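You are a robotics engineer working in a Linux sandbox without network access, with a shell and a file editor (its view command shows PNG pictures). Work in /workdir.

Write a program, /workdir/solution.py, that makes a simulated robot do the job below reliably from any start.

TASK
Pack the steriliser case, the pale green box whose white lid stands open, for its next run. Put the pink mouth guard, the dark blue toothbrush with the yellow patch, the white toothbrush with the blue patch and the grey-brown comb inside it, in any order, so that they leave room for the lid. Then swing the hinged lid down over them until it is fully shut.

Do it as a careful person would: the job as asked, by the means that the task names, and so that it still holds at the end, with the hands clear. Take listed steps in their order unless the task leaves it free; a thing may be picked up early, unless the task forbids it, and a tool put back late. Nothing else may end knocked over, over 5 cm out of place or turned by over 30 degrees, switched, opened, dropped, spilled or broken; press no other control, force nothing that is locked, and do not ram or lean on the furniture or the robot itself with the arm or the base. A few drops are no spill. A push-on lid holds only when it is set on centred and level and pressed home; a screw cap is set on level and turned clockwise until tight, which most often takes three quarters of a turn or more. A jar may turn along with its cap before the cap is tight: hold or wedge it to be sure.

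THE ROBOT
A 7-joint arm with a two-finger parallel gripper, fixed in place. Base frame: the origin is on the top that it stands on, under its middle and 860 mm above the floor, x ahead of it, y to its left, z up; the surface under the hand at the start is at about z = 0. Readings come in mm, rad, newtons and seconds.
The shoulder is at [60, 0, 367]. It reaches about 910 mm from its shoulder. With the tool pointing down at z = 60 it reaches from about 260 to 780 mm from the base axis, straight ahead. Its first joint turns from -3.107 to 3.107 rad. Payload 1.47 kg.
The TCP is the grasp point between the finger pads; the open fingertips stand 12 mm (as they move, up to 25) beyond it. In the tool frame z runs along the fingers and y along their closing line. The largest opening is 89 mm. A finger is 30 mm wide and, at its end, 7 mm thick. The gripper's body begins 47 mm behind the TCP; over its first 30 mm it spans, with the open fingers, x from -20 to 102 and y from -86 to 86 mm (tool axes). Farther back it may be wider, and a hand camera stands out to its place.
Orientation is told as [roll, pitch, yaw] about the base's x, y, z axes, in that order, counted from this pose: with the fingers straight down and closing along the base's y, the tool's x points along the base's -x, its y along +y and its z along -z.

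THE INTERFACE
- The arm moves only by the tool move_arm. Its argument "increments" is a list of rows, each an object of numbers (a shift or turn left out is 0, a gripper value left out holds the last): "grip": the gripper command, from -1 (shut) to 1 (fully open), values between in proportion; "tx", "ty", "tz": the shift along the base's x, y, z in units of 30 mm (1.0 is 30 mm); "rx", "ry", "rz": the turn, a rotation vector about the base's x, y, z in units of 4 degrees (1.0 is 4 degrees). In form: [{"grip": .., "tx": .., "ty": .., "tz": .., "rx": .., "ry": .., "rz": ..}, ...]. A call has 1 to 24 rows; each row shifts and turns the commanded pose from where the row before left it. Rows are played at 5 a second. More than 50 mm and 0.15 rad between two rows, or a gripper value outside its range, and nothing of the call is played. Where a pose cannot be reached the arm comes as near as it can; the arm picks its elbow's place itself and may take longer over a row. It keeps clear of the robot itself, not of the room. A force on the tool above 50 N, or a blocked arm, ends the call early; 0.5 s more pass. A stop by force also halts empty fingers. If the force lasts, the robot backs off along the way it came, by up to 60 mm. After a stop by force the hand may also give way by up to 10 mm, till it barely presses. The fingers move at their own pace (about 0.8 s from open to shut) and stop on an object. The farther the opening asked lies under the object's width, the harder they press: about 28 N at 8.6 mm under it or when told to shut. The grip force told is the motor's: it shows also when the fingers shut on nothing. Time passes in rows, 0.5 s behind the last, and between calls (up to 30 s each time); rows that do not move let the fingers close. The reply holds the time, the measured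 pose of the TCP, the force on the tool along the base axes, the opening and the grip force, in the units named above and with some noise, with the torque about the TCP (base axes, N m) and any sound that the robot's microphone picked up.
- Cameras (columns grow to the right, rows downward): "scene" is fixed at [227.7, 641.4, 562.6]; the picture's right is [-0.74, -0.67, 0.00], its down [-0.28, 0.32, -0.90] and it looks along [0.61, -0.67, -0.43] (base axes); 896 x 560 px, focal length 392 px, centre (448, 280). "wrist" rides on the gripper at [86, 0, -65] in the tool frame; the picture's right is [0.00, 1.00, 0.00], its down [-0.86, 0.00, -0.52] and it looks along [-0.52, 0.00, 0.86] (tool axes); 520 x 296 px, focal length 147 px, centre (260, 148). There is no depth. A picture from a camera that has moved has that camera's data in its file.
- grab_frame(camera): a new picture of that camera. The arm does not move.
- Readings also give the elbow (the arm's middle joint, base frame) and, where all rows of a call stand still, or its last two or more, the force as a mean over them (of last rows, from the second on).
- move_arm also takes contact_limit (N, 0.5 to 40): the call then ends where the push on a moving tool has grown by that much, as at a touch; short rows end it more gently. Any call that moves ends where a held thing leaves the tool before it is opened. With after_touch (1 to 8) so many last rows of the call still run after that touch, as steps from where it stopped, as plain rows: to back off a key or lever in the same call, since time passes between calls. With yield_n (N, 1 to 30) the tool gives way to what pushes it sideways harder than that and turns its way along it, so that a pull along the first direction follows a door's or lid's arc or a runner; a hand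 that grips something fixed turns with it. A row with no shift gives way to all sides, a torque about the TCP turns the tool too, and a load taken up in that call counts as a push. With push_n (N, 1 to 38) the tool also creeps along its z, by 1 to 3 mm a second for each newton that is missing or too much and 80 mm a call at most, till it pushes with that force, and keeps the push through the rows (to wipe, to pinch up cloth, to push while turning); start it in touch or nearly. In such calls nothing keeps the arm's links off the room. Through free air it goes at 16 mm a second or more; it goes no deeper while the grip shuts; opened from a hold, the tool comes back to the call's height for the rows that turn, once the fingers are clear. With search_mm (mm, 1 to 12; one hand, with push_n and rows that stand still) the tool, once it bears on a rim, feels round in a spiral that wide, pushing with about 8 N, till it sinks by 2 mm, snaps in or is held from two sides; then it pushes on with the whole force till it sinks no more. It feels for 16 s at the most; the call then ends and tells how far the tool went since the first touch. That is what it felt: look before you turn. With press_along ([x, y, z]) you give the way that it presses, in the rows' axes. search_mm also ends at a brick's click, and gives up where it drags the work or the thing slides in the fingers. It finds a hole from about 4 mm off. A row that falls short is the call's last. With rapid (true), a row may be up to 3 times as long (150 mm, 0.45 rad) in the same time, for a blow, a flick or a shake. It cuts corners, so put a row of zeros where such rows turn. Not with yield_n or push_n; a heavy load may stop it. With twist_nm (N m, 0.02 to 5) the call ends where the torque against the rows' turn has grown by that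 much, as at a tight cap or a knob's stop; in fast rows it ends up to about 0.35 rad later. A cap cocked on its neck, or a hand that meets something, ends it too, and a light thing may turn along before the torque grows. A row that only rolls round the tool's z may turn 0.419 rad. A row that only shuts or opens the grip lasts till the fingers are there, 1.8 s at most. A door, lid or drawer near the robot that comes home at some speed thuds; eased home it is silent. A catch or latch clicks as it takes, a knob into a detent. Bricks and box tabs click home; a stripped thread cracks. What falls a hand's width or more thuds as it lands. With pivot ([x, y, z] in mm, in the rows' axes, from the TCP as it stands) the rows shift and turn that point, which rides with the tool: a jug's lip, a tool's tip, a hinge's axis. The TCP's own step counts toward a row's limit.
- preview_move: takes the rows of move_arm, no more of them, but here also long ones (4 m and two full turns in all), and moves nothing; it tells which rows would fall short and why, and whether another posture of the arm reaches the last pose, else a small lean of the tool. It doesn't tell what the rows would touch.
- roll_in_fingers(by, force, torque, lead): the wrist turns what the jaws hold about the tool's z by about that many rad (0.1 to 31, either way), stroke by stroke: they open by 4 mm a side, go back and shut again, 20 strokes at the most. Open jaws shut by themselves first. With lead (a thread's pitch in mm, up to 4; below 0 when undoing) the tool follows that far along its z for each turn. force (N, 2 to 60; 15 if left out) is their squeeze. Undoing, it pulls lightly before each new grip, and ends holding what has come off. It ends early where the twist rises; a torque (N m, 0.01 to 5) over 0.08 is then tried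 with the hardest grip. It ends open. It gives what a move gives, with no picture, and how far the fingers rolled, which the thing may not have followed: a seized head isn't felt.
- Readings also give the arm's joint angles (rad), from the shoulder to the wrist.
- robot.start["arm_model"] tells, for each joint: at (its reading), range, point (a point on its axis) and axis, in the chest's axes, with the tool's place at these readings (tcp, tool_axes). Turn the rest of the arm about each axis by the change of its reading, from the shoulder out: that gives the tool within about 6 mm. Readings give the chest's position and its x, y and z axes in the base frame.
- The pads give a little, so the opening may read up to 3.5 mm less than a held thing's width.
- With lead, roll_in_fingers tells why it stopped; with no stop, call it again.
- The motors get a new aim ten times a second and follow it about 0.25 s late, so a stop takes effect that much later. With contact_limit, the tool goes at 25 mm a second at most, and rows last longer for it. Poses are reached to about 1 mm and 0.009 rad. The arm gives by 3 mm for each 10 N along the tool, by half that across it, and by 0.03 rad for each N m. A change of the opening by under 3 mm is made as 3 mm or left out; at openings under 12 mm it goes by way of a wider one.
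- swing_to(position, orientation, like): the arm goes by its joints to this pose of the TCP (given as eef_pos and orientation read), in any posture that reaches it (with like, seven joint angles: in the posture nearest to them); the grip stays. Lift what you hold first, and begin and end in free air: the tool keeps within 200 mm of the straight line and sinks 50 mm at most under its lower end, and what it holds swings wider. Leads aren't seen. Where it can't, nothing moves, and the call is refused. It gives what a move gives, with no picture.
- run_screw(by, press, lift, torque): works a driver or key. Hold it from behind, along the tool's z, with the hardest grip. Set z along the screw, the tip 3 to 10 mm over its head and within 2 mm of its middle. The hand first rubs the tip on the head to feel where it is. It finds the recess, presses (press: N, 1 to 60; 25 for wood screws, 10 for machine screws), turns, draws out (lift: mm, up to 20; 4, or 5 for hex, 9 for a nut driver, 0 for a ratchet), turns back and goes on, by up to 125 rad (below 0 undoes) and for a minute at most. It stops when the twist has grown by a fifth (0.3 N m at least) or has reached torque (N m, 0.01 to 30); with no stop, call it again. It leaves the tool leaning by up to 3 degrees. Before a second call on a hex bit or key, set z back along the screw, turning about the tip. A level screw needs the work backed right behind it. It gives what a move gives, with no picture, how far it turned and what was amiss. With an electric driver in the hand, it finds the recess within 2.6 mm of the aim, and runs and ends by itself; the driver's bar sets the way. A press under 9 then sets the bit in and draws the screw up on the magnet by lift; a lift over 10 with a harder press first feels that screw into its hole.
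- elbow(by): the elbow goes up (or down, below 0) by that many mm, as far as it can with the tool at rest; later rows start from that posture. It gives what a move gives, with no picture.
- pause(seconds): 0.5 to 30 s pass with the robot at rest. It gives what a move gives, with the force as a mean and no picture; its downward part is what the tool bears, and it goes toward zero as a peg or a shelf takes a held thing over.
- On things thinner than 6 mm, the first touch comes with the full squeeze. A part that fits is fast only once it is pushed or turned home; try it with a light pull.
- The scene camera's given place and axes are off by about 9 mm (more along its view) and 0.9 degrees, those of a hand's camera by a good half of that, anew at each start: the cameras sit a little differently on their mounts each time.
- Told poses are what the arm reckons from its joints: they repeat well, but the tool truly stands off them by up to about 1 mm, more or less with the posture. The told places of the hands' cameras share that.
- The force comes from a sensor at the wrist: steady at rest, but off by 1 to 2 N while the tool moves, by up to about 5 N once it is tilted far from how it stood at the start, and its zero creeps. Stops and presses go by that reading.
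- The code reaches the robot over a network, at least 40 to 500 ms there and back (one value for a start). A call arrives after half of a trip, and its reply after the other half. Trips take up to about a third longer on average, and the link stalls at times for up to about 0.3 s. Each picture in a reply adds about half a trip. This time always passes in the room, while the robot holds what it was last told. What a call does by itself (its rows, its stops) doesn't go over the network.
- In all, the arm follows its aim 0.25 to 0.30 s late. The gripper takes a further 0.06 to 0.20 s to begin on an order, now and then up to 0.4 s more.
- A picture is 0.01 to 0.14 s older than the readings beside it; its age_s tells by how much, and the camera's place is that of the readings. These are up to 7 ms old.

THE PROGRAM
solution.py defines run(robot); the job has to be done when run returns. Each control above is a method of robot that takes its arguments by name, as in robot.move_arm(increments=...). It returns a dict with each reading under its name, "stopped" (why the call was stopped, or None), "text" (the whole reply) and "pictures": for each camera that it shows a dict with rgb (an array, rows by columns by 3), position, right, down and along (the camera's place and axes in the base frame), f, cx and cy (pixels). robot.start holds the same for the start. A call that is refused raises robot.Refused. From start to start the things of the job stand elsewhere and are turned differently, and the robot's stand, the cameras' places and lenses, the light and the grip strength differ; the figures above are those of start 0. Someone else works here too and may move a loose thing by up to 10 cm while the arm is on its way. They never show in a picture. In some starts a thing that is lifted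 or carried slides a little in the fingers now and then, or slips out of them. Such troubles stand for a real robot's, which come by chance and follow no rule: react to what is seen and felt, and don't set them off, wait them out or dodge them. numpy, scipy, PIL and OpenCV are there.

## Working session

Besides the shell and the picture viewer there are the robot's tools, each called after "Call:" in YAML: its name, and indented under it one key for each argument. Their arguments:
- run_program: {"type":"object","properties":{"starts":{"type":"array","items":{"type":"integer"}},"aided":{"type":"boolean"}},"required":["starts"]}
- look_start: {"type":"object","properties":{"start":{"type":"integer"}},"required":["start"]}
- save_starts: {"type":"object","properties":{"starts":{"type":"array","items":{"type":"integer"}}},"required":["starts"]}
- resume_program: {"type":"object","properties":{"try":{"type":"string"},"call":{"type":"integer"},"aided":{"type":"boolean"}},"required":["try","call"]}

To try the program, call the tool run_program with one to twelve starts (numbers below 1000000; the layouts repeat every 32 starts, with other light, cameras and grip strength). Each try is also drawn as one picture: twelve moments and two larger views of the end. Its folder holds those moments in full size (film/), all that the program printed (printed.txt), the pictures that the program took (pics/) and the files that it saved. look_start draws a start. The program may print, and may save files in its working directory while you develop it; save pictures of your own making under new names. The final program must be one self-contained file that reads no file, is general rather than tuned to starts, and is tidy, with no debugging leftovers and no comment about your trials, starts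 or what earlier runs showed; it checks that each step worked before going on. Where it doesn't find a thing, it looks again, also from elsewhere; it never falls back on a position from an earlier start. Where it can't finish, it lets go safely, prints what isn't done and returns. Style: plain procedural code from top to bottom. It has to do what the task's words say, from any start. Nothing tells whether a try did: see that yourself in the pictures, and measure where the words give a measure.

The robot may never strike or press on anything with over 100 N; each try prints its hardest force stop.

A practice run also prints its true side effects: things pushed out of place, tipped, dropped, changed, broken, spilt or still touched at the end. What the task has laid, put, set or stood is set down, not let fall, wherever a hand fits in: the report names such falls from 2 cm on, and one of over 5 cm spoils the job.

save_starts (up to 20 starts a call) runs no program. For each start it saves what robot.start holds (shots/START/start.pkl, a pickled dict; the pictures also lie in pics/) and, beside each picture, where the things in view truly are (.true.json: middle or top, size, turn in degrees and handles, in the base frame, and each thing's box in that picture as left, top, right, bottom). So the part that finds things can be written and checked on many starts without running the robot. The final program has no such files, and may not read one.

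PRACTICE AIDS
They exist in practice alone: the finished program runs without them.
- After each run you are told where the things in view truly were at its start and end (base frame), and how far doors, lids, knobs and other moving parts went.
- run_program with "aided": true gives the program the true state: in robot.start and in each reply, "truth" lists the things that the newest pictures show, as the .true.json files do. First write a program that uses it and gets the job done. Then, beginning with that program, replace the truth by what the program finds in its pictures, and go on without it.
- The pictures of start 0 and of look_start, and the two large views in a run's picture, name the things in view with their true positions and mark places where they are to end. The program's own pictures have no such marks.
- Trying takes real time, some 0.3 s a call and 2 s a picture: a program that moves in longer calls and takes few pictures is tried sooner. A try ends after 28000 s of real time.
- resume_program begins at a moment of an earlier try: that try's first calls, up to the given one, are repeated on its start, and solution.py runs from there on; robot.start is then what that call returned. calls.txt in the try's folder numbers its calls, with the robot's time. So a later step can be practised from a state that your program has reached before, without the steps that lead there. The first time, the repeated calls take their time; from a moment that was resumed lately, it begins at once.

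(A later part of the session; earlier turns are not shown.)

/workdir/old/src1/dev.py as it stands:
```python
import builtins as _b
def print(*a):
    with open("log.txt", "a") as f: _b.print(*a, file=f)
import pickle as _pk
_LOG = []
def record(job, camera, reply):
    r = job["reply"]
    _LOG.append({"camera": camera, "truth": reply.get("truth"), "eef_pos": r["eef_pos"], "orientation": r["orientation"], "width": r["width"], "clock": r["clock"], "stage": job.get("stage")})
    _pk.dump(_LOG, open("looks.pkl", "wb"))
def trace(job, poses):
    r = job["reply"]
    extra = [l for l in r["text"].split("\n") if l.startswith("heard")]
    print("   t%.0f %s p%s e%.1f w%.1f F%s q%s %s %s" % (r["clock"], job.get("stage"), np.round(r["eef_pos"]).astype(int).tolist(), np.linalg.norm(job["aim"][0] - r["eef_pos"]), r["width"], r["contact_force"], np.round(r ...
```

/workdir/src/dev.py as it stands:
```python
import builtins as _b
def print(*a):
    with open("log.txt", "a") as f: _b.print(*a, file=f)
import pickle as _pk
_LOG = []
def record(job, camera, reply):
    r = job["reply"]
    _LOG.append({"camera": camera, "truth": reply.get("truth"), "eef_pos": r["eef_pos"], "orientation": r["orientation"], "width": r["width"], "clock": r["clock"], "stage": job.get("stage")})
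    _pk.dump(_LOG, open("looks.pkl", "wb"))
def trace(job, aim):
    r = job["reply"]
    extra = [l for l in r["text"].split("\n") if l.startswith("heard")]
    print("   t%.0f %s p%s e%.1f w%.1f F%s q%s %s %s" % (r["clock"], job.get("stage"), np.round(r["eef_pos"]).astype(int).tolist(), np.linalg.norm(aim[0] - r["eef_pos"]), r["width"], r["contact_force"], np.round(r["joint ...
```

View /workdir/v/m.jpg

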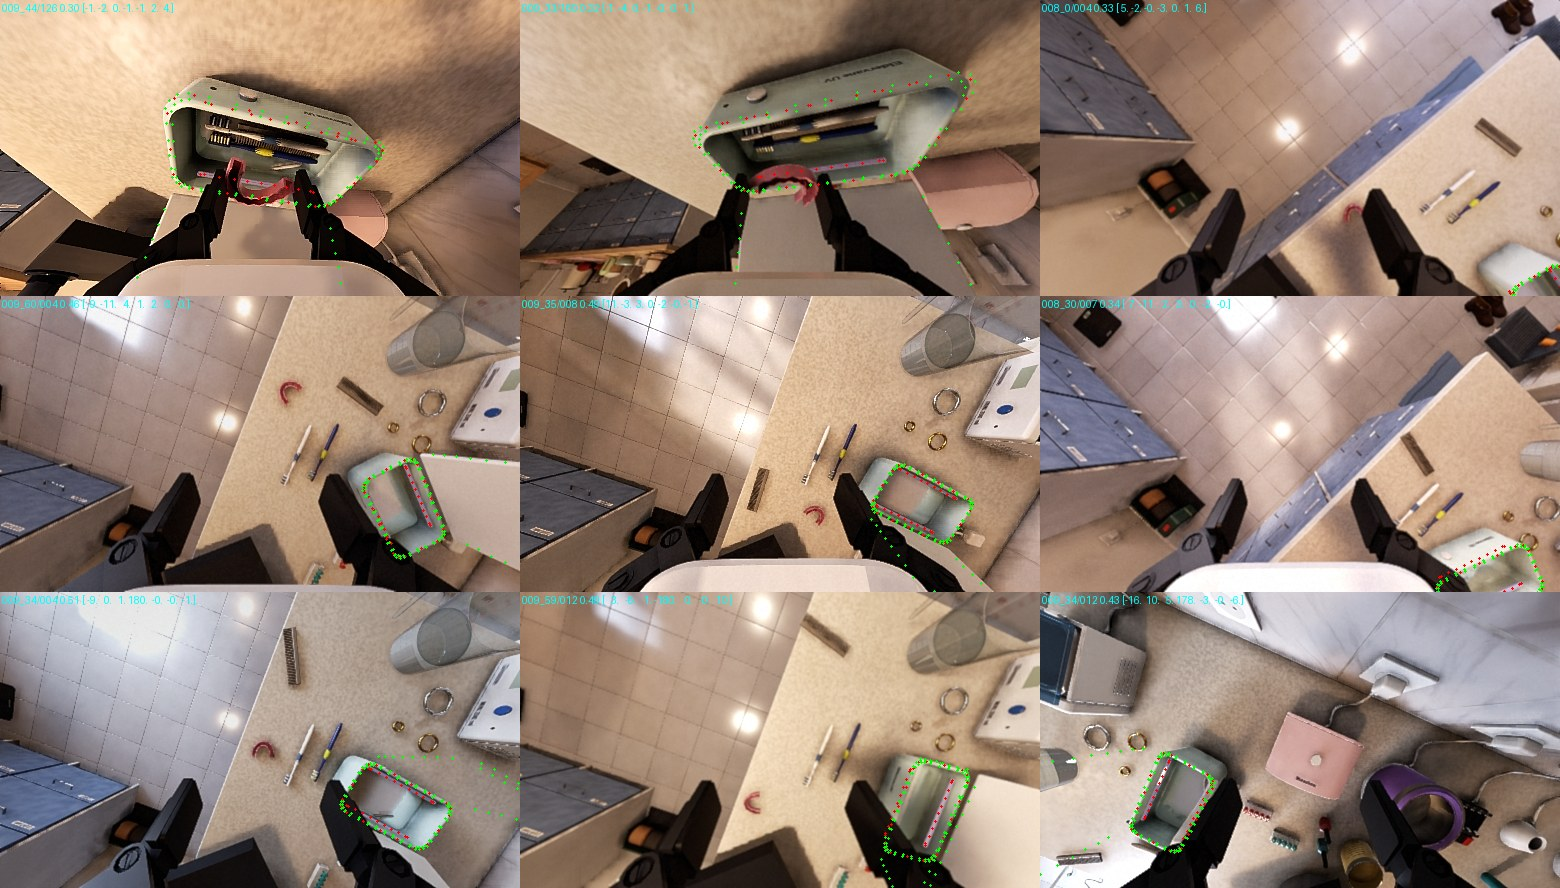

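```bash
cd /workdir && cat mk.sh && cat src/a_head.py
```

```text
cd /workdir; cat src/a_head.py src/dev.py src/b_arm.py src/${1:-c_see}.py src/d_task.py > solution.py
"""Pack the steriliser case with the comb, two toothbrushes and the mouth guard, then shut its lid.

Lengths are in mm and angles in rad. A pose is (position, 3x3 axes), in the base frame unless told otherwise.
"""
import itertools

import cv2
import numpy as np
from scipy.spatial.transform import Rotation

DEG = np.pi / 180
X, Y, Z = np.eye(3)
ORIGIN = (np.zeros(3), np.eye(3))

# The case, in its own frame: origin under its middle, x along it, y toward the hinge.
CASE_HALF = np.array([115., 65.])
RIM_Z, FLOOR_Z, WALL = 70., 18., 6.
HINGE = np.array([0., 67., 73.])
LID_REACH, LID_THICK = 143., 7.

# The things in packing order: half sizes along their own x and y, height, and place in the case.
THINGS = {
    "comb": {"half": (65, 15), "height": 6, "slot": (-15, -10)},
    "blue toothbrush": {"half": (83, 6), "height": 12, "slot": (0, 19)},
    "white toothbrush": {"half": (86, 6), "height": 12, "slot": (0, -12)},
    "mouth guard": {"half": (30, 21), "height": 12, "slot": (25, 0)},
}

OPEN = 89.
CLEAR_Z = 190.   # from here up the fingers pass over whatever stands about
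TRAVEL_Z = 265.  # and from here up over the open lid


class Unfinished(Exception):
    """The job can't be taken any further."""


# ---------------------------------------------------------------- geometry

def turn(vector):
    return cv2.Rodrigues(np.asarray(vector, float))[0]


def unit(vector):
    return vector / np.maximum(np.linalg.norm(vector, axis=-1, keepdims=True), 1e-9)


def place_points(pose, points):
    return pose[0] + np.asarray(points, float) @ pose[1].T


def local_points(pose, points):
    return (np.asarray(points, float) - pose[0]) @ pose[1]


def place_pose(frame, pose):
    return place_points(frame, pose[0]), frame[1] @ pose[1]


def local_pose(frame, pose):
    return local_points(frame, pose[0]), frame[1].T @ pose[1]


def apart(first, second):
    """How far two poses differ, a turn counting as the arc that it makes at about 70 mm."""
    return np.linalg.norm(first[0] - second[0]) + 50 * np.linalg.norm(first[1] - second[1])


def tool_axes(heading, pitch=0., roll=0.):
    """Fingers down with the camera toward heading; pitch raises the camera, roll raises one finger."""
    return turn(Z * heading) @ np.diag([1., -1., -1.]) @ turn(Y * pitch) @ turn(X * roll)


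def at_height(pose, z):
    return np.array([pose[0][0], pose[0][1], z]), pose[1]


def backed_off(pose, z):
    """The pose drawn back along the fingers to the height z."""
    return pose[0] + pose[1][:, 2] * (z - pose[0][2]) / pose[1][2, 2], pose[1]


def lid_pose(case):
    """The lid's frame: origin on the hinge, its underside in the plane z = 0, its free edge toward -y."""
    return place_pose(case["pose"], (HINGE, turn(-X * case["lid"])))


def bearing(job, point):
    """The direction of a point from the arm's first axis."""
    return np.arctan2(point[1] - job["shoulder"][1], point[0] - job["shoulder"][0])


def lean_of(pose):
    """The rotation vector that tips the fingers from straight down into this pose."""
    x, y, z = pose[1][:, 2]
    return unit(np.array([y, -x, 0.])) * np.arctan2(np.hypot(x, y), -z)


def twist_of(job, pose):
    """How far the camera is turned from facing away from the robot; the last joint ends near half a turn."""
    level = pose[1][:, 0] @ turn(lean_of(pose)) @ turn(Z * bearing(job, pose[0]))
    return np.arctan2(level[1], level[0])


# ---------------------------------------------------------------- room for the hand

def tip_reach(opening):
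    """How far the fingertips stand beyond the TCP."""
    return np.interp(opening, [0, 20, 40, 60, 75, 89], [24.6, 25.2, 24.3, 21.2, 17.4, 12.3])


def box_points(low, high, spacing):
    spans = [np.linspace(a, b, int(np.ceil((b - a) / spacing)) + 1) for a, b in zip(low, high)]
    points = np.array(list(itertools.product(*spans)))
    return points[((points == low) | (points == high)).any(axis=1)]


def finger_boxes(opening):
    """One finger and its linkage, from the tip back, as low and high corners in the tool's frame."""
    tip, gap = tip_reach(opening), opening / 2
    knuckle = np.interp(opening, [0, 20, 40, 89], [57, 65, 72, 86])
    return [((-15, gap, tip - 15), (15, gap + 7, tip)),
            ((-15, gap, tip - 40), (15, gap + 14, tip - 15)),
            ((-15, gap, tip - 49), (15, gap + 20, tip - 41)),
            ((-15, gap, tip - 62), (15, gap + 24, tip - 49)),
            ((-15, gap + 24, -70), (15, knuckle - 10, tip - 62)),
            ((-15, knuckle - 10, -70), (15, knuckle, tip - 70))]


def hand_points(opening):
    """Points on the fingers, the gripper's body and its camera, in the tool's frame."""
    body = [((-20, -55, -80), (20, 55, -47)), ((-36, -52, -150), (36, 52, -80)),
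            ((-58, -20, -130), (-36, 20, -85)), ((68, -15, -105), (102, 15, -57)),
            ((-40, -40, -250), (40, 40, -150))]
    finger = np.vstack([box_points(low, high, 16.) for low, high in finger_boxes(opening)])
    return np.vstack([finger, finger * [1, -1, 1]] + [box_points(low, high, 25.) for low, high in body])


def wrist_of(job, pose):
    """Where the forearm ends: behind the hand and set off toward the robot."""
    along = pose[1][:, 2]
    outward = unit((pose[0] - job["shoulder"]) * [1, 1, 0])
    return pose[0] - 247 * along - 76 * unit(outward - along * (outward @ along))


def arm_points(job, pose, load):
    """The points that ride with the tool, and points under the wrist and forearm, in the base frame."""
    wrist = wrist_of(job, pose)
    forearm = wrist + np.arange(0, 151, 30)[:, None] * unit(job["shoulder"] + 200 * Z - wrist)
    around = 45 * unit(np.array([(x, y, -z) for x in (-1, 0, 1) for y in (-1, 0, 1) for z in (0.2, 1)]))
    return np.vstack([place_points(pose, load), *(forearm[:, None] + around)])


def awkwardness(job, pose):
    """A cost that grows as the arm nears full stretch, folds up tight or runs out of wrist turn."""
    wrist = wrist_of(job, pose) - job["shoulder"]
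    outward = unit((pose[0] - job["shoulder"]) * [1, 1, 0])
    twist = abs(twist_of(job, pose))
    return (max(0., np.linalg.norm(wrist) - 618) + 0.6 * max(0., 165 - wrist @ outward)
            + 0.5 * max(0., twist / DEG - 135) + twist)


def case_boxes(case):
    """The case's walls, lamp tubes, start button and lid, each as (pose, low corner, high corner)."""
    x, y = CASE_HALF
    parts = [((-x, -y, 0), (x, WALL - y, RIM_Z)), ((-x, y - WALL, 0), (x, y, RIM_Z)),
             ((-x, -y, 0), (WALL - x, y, RIM_Z)), ((x - WALL, -y, 0), (x, y, RIM_Z)),
             ((-90, -y, 48), (90, -49, 56)), ((-90, 49, 48), (90, y, 56)),
             ((33, -y - 8, 24), (57, -y, 46))]
    lid = (lid_pose(case), (-x, -LID_REACH, 0), (x, 0, LID_THICK))
    return [(case["pose"], low, high) for low, high in parts] + [lid]


def fixed_boxes(job):
    """The plate that the arm is bolted to and, once it is found, the case."""
    plate = (ORIGIN, (-165, -140, 78), (138, 225, 100))
    return [plate] + (case_boxes(job["case"]) if job["case"] else [])


def thing_box(name, pose):
    x, y = THINGS[name]["half"]
    return pose, (-x, -y, 0), (x, y, THINGS[name]["height"])


def thing_points(name, pose):
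    return place_points(pose, box_points(*thing_box(name, pose)[1:], 15.))


def clearance(points, boxes):
    """The least distance from the points to the boxes, below 0 where a point is inside one."""
    least = np.inf
    for pose, low, high in boxes:
        local = local_points(pose, points)
        outside = np.maximum(np.array(low) - local, local - np.array(high))
        distance = np.linalg.norm(np.maximum(outside, 0), axis=-1) + np.minimum(outside.max(axis=-1), 0)
        least = np.minimum(least, distance.min(axis=-1))
    return least
```

```bash
cd /workdir && cat src/dev.py src/b_arm.py src/c_truth.py
```

```text
import builtins as _b
def print(*a):
    with open("log.txt", "a") as f: _b.print(*a, file=f)
import pickle as _pk
_LOG = []
def record(job, camera, reply):
    r = job["reply"]
    _LOG.append({"camera": camera, "truth": reply.get("truth"), "eef_pos": r["eef_pos"], "orientation": r["orientation"], "width": r["width"], "clock": r["clock"], "stage": job.get("stage")})
    _pk.dump(_LOG, open("looks.pkl", "wb"))
def trace(job, aim):
    r = job["reply"]
    extra = [l for l in r["text"].split("\n") if l.startswith("heard")]
    print("   t%.0f %s p%s e%.1f w%.1f F%s q%s %s %s" % (r["clock"], job.get("stage"), np.round(r["eef_pos"]).astype(int).tolist(), np.linalg.norm(aim[0] - r["eef_pos"]), r["width"], r["contact_force"], np.round(r["joint angles"], 1).tolist(), extra or "", ("TOUCH" if "as much as was asked" in r["stopped"] else "STOP " + r["stopped"][:160]) if r["stopped"] else ""))
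# ---------------------------------------------------------------- moving the arm

def measured_pose(reply):
    axes = Rotation.from_euler("xyz", reply["orientation"]).as_matrix() @ tool_axes(np.pi)
    return np.array(reply["eef_pos"], float), axes


def path_through(job, goals, step, swing=7.5 * DEG):
    """Poses on straight lines through the goals, turning the way that keeps the last joint in its range."""
    poses = [job["aim"]]
    for goal in goals:
        start, end = [np.r_[pose[0], lean_of(pose), bearing(job, pose[0]) + twist_of(job, pose)]
                      for pose in (poses[-1], goal)]
        change = end - start
        steps = max(np.linalg.norm(change[:3]) / step, np.linalg.norm(change[3:] * [1.3, 1.3, 0, 1]) / swing)
        states = np.linspace(start, end, int(steps + 1.99))[1:]
        poses += [(state[:3], turn(state[3:6]) @ tool_axes(state[6])) for state in states]
    return poses


def rows_along(poses):
    rows = []
    for before, after in zip(poses, poses[1:]):
        spin = Rotation.from_matrix(after[1] @ before[1].T).as_rotvec()
        values = np.r_[(after[0] - before[0]) / 30, spin / (4 * DEG)]
        rows.append(dict(zip(("tx", "ty", "tz", "rx", "ry", "rz"), map(float, values))))
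    return rows


def move(job, goals, step=40., **limits):
    """Go through the goals, at most step mm a row. True if the arm got there, False if something stopped it."""
    poses = path_through(job, goals, step)
    rows = rows_along(poses)
    for first in range(0, len(rows), 24):
        job["reply"] = job["robot"].move_arm(increments=rows[first:first + 24], **limits)
        aim, reached = poses[min(first + 24, len(rows))], measured_pose(job["reply"])
        trace(job, aim)  # DEV
        if job["reply"]["stopped"] or apart(aim, reached) > 10:
            job["aim"] = reached
            return False
        # Rows add up small errors, so the tally of the aim is drawn toward what the arm reports.
        job["aim"] = (aim[0] + reached[0]) / 2, Rotation.from_matrix([aim[1], reached[1]]).mean().as_matrix()
    return True


def set_grip(job, opening):
    """Drive the jaws to an opening and tell where they came to rest."""
    if abs(job["reply"]["width"] - opening) > 3:
        job["reply"] = job["robot"].move_arm(increments=[{"grip": float(2 * min(opening, OPEN) / OPEN - 1)}] * 2)
        trace(job, job["aim"])  # DEV
    return job["reply"]["width"]


def swing_to(job, pose):
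    """Swing to a pose in the plain posture: elbow up and the whole arm in one upright plane."""
    angles = Rotation.from_matrix(pose[1] @ tool_axes(np.pi).T).as_euler("xyz")
    like = [float(bearing(job, pose[0])), -0.2, 0., 2.1, 0., 1.3, float(-twist_of(job, pose))]
    try:
        job["reply"] = job["robot"].swing_to(position=pose[0].tolist(), orientation=angles.tolist(), like=like)
    except job["robot"].Refused:
        print("   swing refused", __import__("sys").exc_info()[1])  # DEV
        return False
    trace(job, pose)  # DEV
    job["aim"] = measured_pose(job["reply"])
    return not job["reply"]["stopped"]


def can_follow(job, goals):
    """Ask the robot whether its joints and its own body allow this way."""
    try:
        reply = job["robot"].preview_move(increments=rows_along(path_through(job, goals, 130., 30 * DEG)))
    except job["robot"].Refused:
        print("   preview refused", __import__("sys").exc_info()[1])  # DEV
        return False
    if "would fall short" in reply: print("   preview:", reply["text"][:150])  # DEV
    return "would fall short" not in reply


def ways_over(job, goal, heights, detours=([],)):
    """Ways that rise to one of the heights, cross, and come down on the goal, upright or along the fingers."""
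    ways = []
    for z, detour in itertools.product(np.unique(np.maximum(heights, goal[0][2])), detours):
        for rise, sink in itertools.product((backed_off, at_height), repeat=2):
            if (rise is backed_off or job["aim"][1][2, 2] > -0.998) and (sink is backed_off or goal[1][2, 2] > -0.998):
                ways.append([rise(job["aim"], max(z, job["aim"][0][2])), *[at_height(pose, z) for pose in detour],
                             sink(goal, z), sink(goal, np.clip(CLEAR_Z, goal[0][2], z)), goal])
    return ways


def first_clear(job, ways, load):
    """The first of the ways to one goal that keeps hand and load off the case and that the arm can follow."""
    def gap(poses):
        return clearance(np.vstack([arm_points(job, pose, load) for pose in poses]), fixed_boxes(job))

    needed = min(15., gap([job["aim"], ways[0][-1]]) - 1)
    return next((way for way in ways if gap(path_through(job, way, 18.)) > needed and can_follow(job, way)), None)


def travel(job, way, step=35.):
    """Follow a way, slowly and by feel where the hand is low among things. After a touch it draws back."""
    poses = path_through(job, way, step)
    legs = zip(poses, poses[1:])
    for low, stretch in itertools.groupby(legs, lambda leg: leg[1][0][2] < min(CLEAR_Z - 3, leg[0][0][2] + 5)):
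        goals = [end for _, end in stretch]
        if not (move(job, goals, 15., contact_limit=4.5) if low else move(job, goals, step)):
            passed = int(np.argmin([apart(job["aim"], pose) for pose in poses]))
            move(job, [poses[max(passed - 1, 0)]], 10.)
            return False
    return True


def go_over(job, goal):
    """Take the hand over everything to a high pose. True if it got there."""
    way = first_clear(job, ways_over(job, goal, (CLEAR_Z, TRAVEL_Z)), hand_points(job["reply"]["width"]))
    return bool(way) and travel(job, way)


# ---------------------------------------------------------------- truth stand-in

def take(job, camera):
    reply = job["robot"].grab_frame(camera=camera)
    record(job, camera, reply)
    return reply

def learn(job, reply):
    for t in reply["truth"]:
        c = np.array(t["centre"], float)
        if t["name"] == "toothbrush":
            name = "white toothbrush" if t["size"][2] > 170 else "blue toothbrush"
            R = turn(Z * (t["yaw"] + 92) * DEG)
            job["seen"][name] = (c - 6 * Z - 2 * R[:, 1], R)
        elif t["name"] in THINGS:
            job["seen"][t["name"]] = (c - THINGS[t["name"]]["height"] / 2 * Z, turn(Z * (t["yaw"] + 180 * (t["tilt"] > 90)) * DEG))
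        elif t["name"] == "UV steriliser":
            job["body"] = t
        elif t["name"] == "UV steriliser lid":
            job["lidt"] = t
    if "body" in job and "lidt" in job:
        x = -np.array(job["lidt"]["axis"]); R = turn(Z * job["body"]["yaw"] * DEG) @ turn(-Y * x[2])
        job["case"] = {"pose": (np.array(job["body"]["centre"]) - 35 * R[:, 2], R), "lid": job["lidt"]["now"] * DEG}

def lookout(job, angle, radius=440., pitch=24 * DEG):
    return job["shoulder"] * [1, 1, 0] + turn(Z * angle) @ [radius, 0, 290], tool_axes(angle, pitch)

def survey(job):
    a0 = bearing(job, job["aim"][0])
    if not any(swing_to(job, lookout(job, a0 * share, pitch=pitch * DEG)) for share in (1, 0.8) for pitch in (10, 0)): raise Unfinished("swing")
    for a in sorted(np.array([-66, -22, 22, 66]) * DEG, key=lambda a: abs(a - a0))[:3]:
        if go_over(job, lookout(job, a)): take(job, "wrist")
    learn(job, job["robot"].start)

def check_case(job):
    learn(job, take(job, "wrist")); return True

def check_thing(job, name):
    learn(job, take(job, "wrist")); return True

def check_held(job, name, held):
    learn(job, take(job, "wrist"))
    held["pose"] = (local_points(job["aim"], job["seen"][name][0]), held["pose"][1])

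def find(job, name):
    go_over(job, at_height(job["aim"], 230.)); set_grip(job, OPEN)
    learn(job, take(job, "scene")); learn(job, take(job, "wrist"))
```

```bash
cd /workdir && cat src/d_task.py
```

```text
# ---------------------------------------------------------------- picking a thing up

def grip_options(name, spare):
    """Ways to hold a thing, in its frame: (point, heading of the tool, width held, room to open, cost)."""
    options = []
    if name == "mouth guard":
        # Its outline is half an ellipse: one jaw takes the end of a leg, the other the far side of the arch.
        half, depth = THINGS[name]["half"][0], 2 * THINGS[name]["half"][1]
        for angle in np.arange(-60, 61, 15) * DEG:
            line = np.array([np.cos(angle), np.sin(angle)]) * (1 if angle >= 0 else -1)
            arch = line * [half ** 2, depth ** 2] / np.linalg.norm(line * [half, depth])
            end = np.array([-half * np.sign(line[0]), 0])
            width = (arch - end) @ line
            cost = np.interp(abs(angle) / DEG, [0, 30, 60], [3, 0, 12])
            options.append(((arch + end) / 2 - [0, depth / 2], angle + np.pi / 2, width, width + spare, cost))
        return options
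    width = 2 * THINGS[name]["half"][1]
    balance, shifts = (0, (0, -20, 20, -40, 40)) if name == "comb" else (12, (0, -20, 15, 30, 45))
    for shift, skew in itertools.product(shifts, np.array([0, -15, 15, -30, 30]) * DEG):
        room = width / np.cos(skew) + 30 * np.tan(abs(skew)) + spare
        options.append((np.array([balance + shift, 0.]), skew, width, room, 0.25 * abs(shift) + 0.6 * abs(skew) / DEG))
    return options


def grasp_choices(job, name):
    """Poses of the tool that hold the thing with the fingertips just off what it lies on, cheapest first."""
    pose = job["seen"][name]
    yaw = np.arctan2(pose[1][1, 0], pose[1][0, 0])
    rolls = (0, -6, 6, -12, 12) if "toothbrush" in name else (0, -3, 3)
    choices = []
    for point, heading, width, room, cost in grip_options(name, 11 if within_walls(job, pose[0]) else 18):
        hand = hand_points(room)
        for flip, pitch, roll in itertools.product((0, np.pi), range(-32, 33, 8), rolls):
            axes = tool_axes(yaw + heading + flip, pitch * DEG, roll * DEG)
            lift = 1. + 15 * abs(axes[:, 0] @ pose[1][:, 2]) + (room / 2 + 7) * abs(axes[2, 1])
            grasp = (place_points(pose, [*point, lift]) - tip_reach(width) * axes[:, 2], axes)
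            total = cost + max(0.3 * pitch, -0.5 * pitch) + abs(roll) * width / 20 + awkwardness(job, grasp)
            total += 30 * sum(apart(failed, grasp) < 30 for failed in job["failed"]) - 6 * is_over(job, grasp, 15)
            choices.append({"pose": grasp, "width": width, "room": room, "hand": hand, "cost": total})
            choices[-1]["dev"] = (point.round().tolist(), round(heading / DEG), round(flip), pitch, roll)  # DEV
    return sorted(choices, key=lambda choice: choice["cost"])


def within_walls(job, points):
    return bool(np.all(np.abs(local_points(job["case"]["pose"], points)[..., :2]) < CASE_HALF))


def is_over(job, pose, tolerance):
    return min(apart(job["aim"], sink(pose, job["aim"][0][2])) for sink in (backed_off, at_height)) < tolerance


def plan_grasp(job, name):
    """The best grasp that leaves room for the hand, with a clear way to just above it."""
    loose = [thing_box(other, pose) for other, pose in job["seen"].items() if other != name]
    clear = []
    for choice in grasp_choices(job, name):
        points = arm_points(job, choice["pose"], choice["hand"])
        gap = clearance(points, fixed_boxes(job))
        if gap > 1:
            choice["cost"] += 2.5 * max(0., 12 - gap) + 3 * max(0., 5 - clearance(points, loose))
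            choice["dev"] += (round(gap),)  # DEV
            clear.append(choice)
        if len(clear) == 200:
            break
    for choice in sorted(clear, key=lambda choice: choice["cost"])[:40]:
        near = backed_off(choice["pose"], choice["pose"][0][2] + 30)
        ways = ([[near]] if is_over(job, near, 35) else []) + ways_over(job, near, (CLEAR_Z, TRAVEL_Z))
        choice["way"] = first_clear(job, ways, choice["hand"])
        if choice["way"]:
            print("  grasp", name, choice["dev"], round(choice["cost"], 1), "twist", round(twist_of(job, choice["pose"]) / DEG))  # DEV
            return choice
    return None


def approach(job, name):
    """Bring the open jaws just above the thing, looking from on high and again from there. Gives the grasp."""
    for _ in range(7):
        grasp = plan_grasp(job, name)
        if grasp is None:
            return None
        close = len(grasp["way"]) == 1
        job["stage"] = ("near " if close else "hover ") + name  # DEV
        set_grip(job, grasp["room"])
        if not travel(job, grasp["way"] if close else grasp["way"][:-1]):
            job["failed"].append(grasp["pose"])
            close = False
        before = job["seen"][name]
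        if not check_thing(job, name):
            return None
        if close and apart(before, job["seen"][name]) < 8:
            grasp["pose"] = place_pose(job["seen"][name], local_pose(before, grasp["pose"]))
            return grasp
    return None


def pick_up(job, name, grasp):
    """Go down round the thing, grip it and lift it a little. Gives how it sits in the hand, or None."""
    job["stage"] = "grasp " + name  # DEV
    pose, z = grasp["pose"], grasp["pose"][0][2]
    move(job, [backed_off(pose, z + 20), pose], 3., contact_limit=4.5)
    if apart(job["aim"], pose) < 6 and abs(set_grip(job, 0) - grasp["width"]) < 7:
        held = {"pose": local_pose(job["aim"], job["seen"][name]), "width": job["reply"]["width"]}
        if move(job, [backed_off(pose, z + 40)], 8.) and still_held(job, held):
            job["stage"] = "lifted " + name  # DEV
            check_held(job, name, held)
            return held
    job["failed"].append(pose)
    set_grip(job, grasp["room"])
    move(job, [backed_off(job["aim"], z + 40)], 15.)
    return None


def still_held(job, held):
    return job["reply"]["width"] > 0.55 * held["width"] and "left the tool" not in (job["reply"]["stopped"] or "")


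# ---------------------------------------------------------------- laying it in the case

def in_case(job, pose):
    return place_pose(job["case"]["pose"], pose)


def plan_release(job, name, held):
    """The pose, in the case's frame, that lays the thing flat and near its place with room for the hand."""
    boxes = case_boxes({"pose": ORIGIN, "lid": job["case"]["lid"]})
    hand, body = hand_points(held["width"] + 8), thing_points(name, held["pose"])
    length, _, up = held["pose"][1].T
    headings = np.arange(-120, -59, 15) * DEG if name == "mouth guard" else np.arctan2(length[1], length[0]) + np.array([0, np.pi])
    level = np.arctan2(up[0], -up[2])
    shifts = np.array(list(itertools.product((-12., 0., 12.), np.arange(-30., 31, 3), [0.])))
    best = (np.inf, None)
    for heading, share, roll in itertools.product(headings, (1, 0.6, 0.3), (0, -8, 8, -15, 15)):
        axes = tool_axes(heading, share * level, roll * DEG)
        points = body @ axes.T
        spot = np.array([*THINGS[name]["slot"], 0.]) - points.mean(axis=0)
        spot[2] = FLOOR_Z - min(points[:, 2].min(), (hand @ axes.T)[:, 2].min())
        spots = spot + shifts
        gap = clearance(spots[:, None] + hand @ axes.T, boxes)
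        margin = ([105, 47] - np.abs(spots[:, None] + points)[..., :2]).min(axis=(1, 2))
        drop = spot[2] + points[:, 2].mean() - FLOOR_Z
        pose = in_case(job, (spot, axes))
        cost = np.linalg.norm(shifts, axis=1) + 4 * np.maximum(0, 8 - gap) + 4 * np.maximum(0, 8 - margin)
        cost += drop + 0.2 * abs(roll) + awkwardness(job, pose)
        cost += abs(twist_of(job, pose) - twist_of(job, job["aim"])) * (12 if within_walls(job, job["aim"][0]) else 2)
        if cost.min() < best[0]:
            best = (cost.min(), (spots[cost.argmin()], axes))
            dev = (round(heading / DEG), round(share * level / DEG), roll, spots[cost.argmin()].round().tolist(), round(gap[cost.argmin()]), round(margin[cost.argmin()]), round(drop))  # DEV
    print("  release", name, dev)  # DEV
    return best[1]


def over_release(release):
    """The pose over the case, clear of the rim and away from the lid, from which a thing is lowered."""
    return np.array([release[0][0], -25., release[0][2] + 85]), release[1]


def carry(job, name, held, goal):
    """Take the thing to a pose over the case, as low as there is room. True if it got there."""
    ends = [[(place_points(job["case"]["pose"], [x, -45, 0]), goal[1])] for x in (-225, 225)]
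    ends.sort(key=lambda detour: apart(detour[0], job["aim"]))
    ways = ways_over(job, goal, (held["lowest"], CLEAR_Z, TRAVEL_Z + 10, TRAVEL_Z + 35), ([], ends[0]))
    way = first_clear(job, ways, np.vstack([hand_points(held["width"]), thing_points(name, held["pose"])]))
    print("  way", way and [pose[0].round().tolist() for pose in way])  # DEV
    if way and travel(job, way, 25.):
        return True
    held["lowest"] = CLEAR_Z
    return False


def lay_in(job, name, held):
    """Carry the thing over the case, lower it till it touches and let go. False if it was lost on the way."""
    held["lowest"] = 0.
    release = plan_release(job, name, held)
    for _ in range(6):
        job["stage"] = "carry " + name  # DEV
        arrived = carry(job, name, held, in_case(job, over_release(release)))
        if not still_held(job, held):
            return False
        if not arrived:
            continue
        check_held(job, name, held)
        release = plan_release(job, name, held)
        over, z = in_case(job, over_release(release)), release[0][2]
        if apart(over, job["aim"]) > 40:
            continue
        job["stage"] = "lower " + name  # DEV
        if move(job, [in_case(job, at_height(release, z + rise)) for rise in (70, 28)], 5., contact_limit=3.5):
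            move(job, [in_case(job, at_height(release, z - 6))], 1.5, contact_limit=2.5)
        height = local_points(job["case"]["pose"], job["reply"]["eef_pos"])[2] - z
        print("  height", name, round(height, 1), job["reply"]["torque"])  # DEV
        laid = still_held(job, held) and height < 32
        if laid:
            set_grip(job, held["width"] + 9)
        move(job, [in_case(job, at_height(release, z + 70)), over], 15.)
        if laid or not still_held(job, held):
            return laid
    raise Unfinished(f"the {name} can't be brought down into the case")


# ---------------------------------------------------------------- shutting the lid

def jaws_round_lid(angle, heading, along):
    """The pose, in the case's frame, in which the lid's free edge leans on the inside of the front finger."""
    lean = max(0., 30 * DEG - angle)
    axes = turn(X * lean) @ tool_axes(heading)
    edge = HINGE + turn(-X * angle) @ [along, -LID_REACH, 0]
    return edge + turn(X * lean) @ [0, 25., tip_reach(50.) - 14], axes


def shut_lid(job):
    job["stage"] = "lid"  # DEV
    heading = min((0., np.pi), key=lambda h: sum(awkwardness(job, in_case(job, jaws_round_lid(a, h, 0.))) for a in (0, 1.6)))
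    go_over(job, in_case(job, (TRAVEL_Z * Z, tool_axes(heading))))
    check_case(job)
    set_grip(job, 50.)
    first = job["case"]["lid"] - 8 * DEG
    start = in_case(job, jaws_round_lid(first, heading, 0.))
    move(job, [at_height(start, TRAVEL_Z)])
    move(job, [start], 4., contact_limit=4)
    arc = [in_case(job, jaws_round_lid(a, heading, 0.)) for a in np.interp(np.arange(72), [0, 16, 36, 71], [first, 45 * DEG, 7 * DEG, -1 * DEG])]
    move(job, arc, contact_limit=8)
    end = jaws_round_lid(-1 * DEG, heading, 0.)
    move(job, [in_case(job, (end[0] + [0, -14, 3], end[1]))], 3., contact_limit=8)
    move(job, [in_case(job, (end[0] + [0, -25, 40], end[1])), in_case(job, (np.array([0, -40., 125.]), tool_axes(heading)))], 15.)
    set_grip(job, 0)
    move(job, [in_case(job, (np.array([0, -40., 98.]), tool_axes(heading)))], 1.6, contact_limit=4)
    print("  lid top", local_points(job["case"]["pose"], job["reply"]["eef_pos"])[2] - tip_reach(0))  # DEV
    move(job, [at_height(job["aim"], 220.)])
    set_grip(job, OPEN)
    job["stage"] = "end"  # DEV
    check_case(job)


def run(robot):
    job = {"robot": robot, "reply": robot.start, "aim": measured_pose(robot.start), "seen": {}, "failed": [], "case": None,
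           "shoulder": np.add(robot.start["chest position"], robot.start["arm_model"]["point"][1])}
    job["stage"] = "survey"
    survey(job)
    job["stage"] = "case"
    over = min((in_case(job, (np.array([0., -10., TRAVEL_Z]), tool_axes(h))) for h in (0, np.pi)), key=lambda p: awkwardness(job, p))
    go_over(job, over); check_case(job)
    for name in THINGS:
        for _ in range(4):
            grasp = approach(job, name)
            held = grasp and pick_up(job, name, grasp)
            if held and lay_in(job, name, held):
                move(job, [at_height(job["aim"], CLEAR_Z)]); set_grip(job, OPEN)
                job["stage"] = "laid " + name; check_case(job)
                break
            print("  RETRY", name)
            job["stage"] = "lost " + name
            find(job, name)
            if "brush" in name and job["seen"][name][0][2] > 8: break
    shut_lid(job)
```

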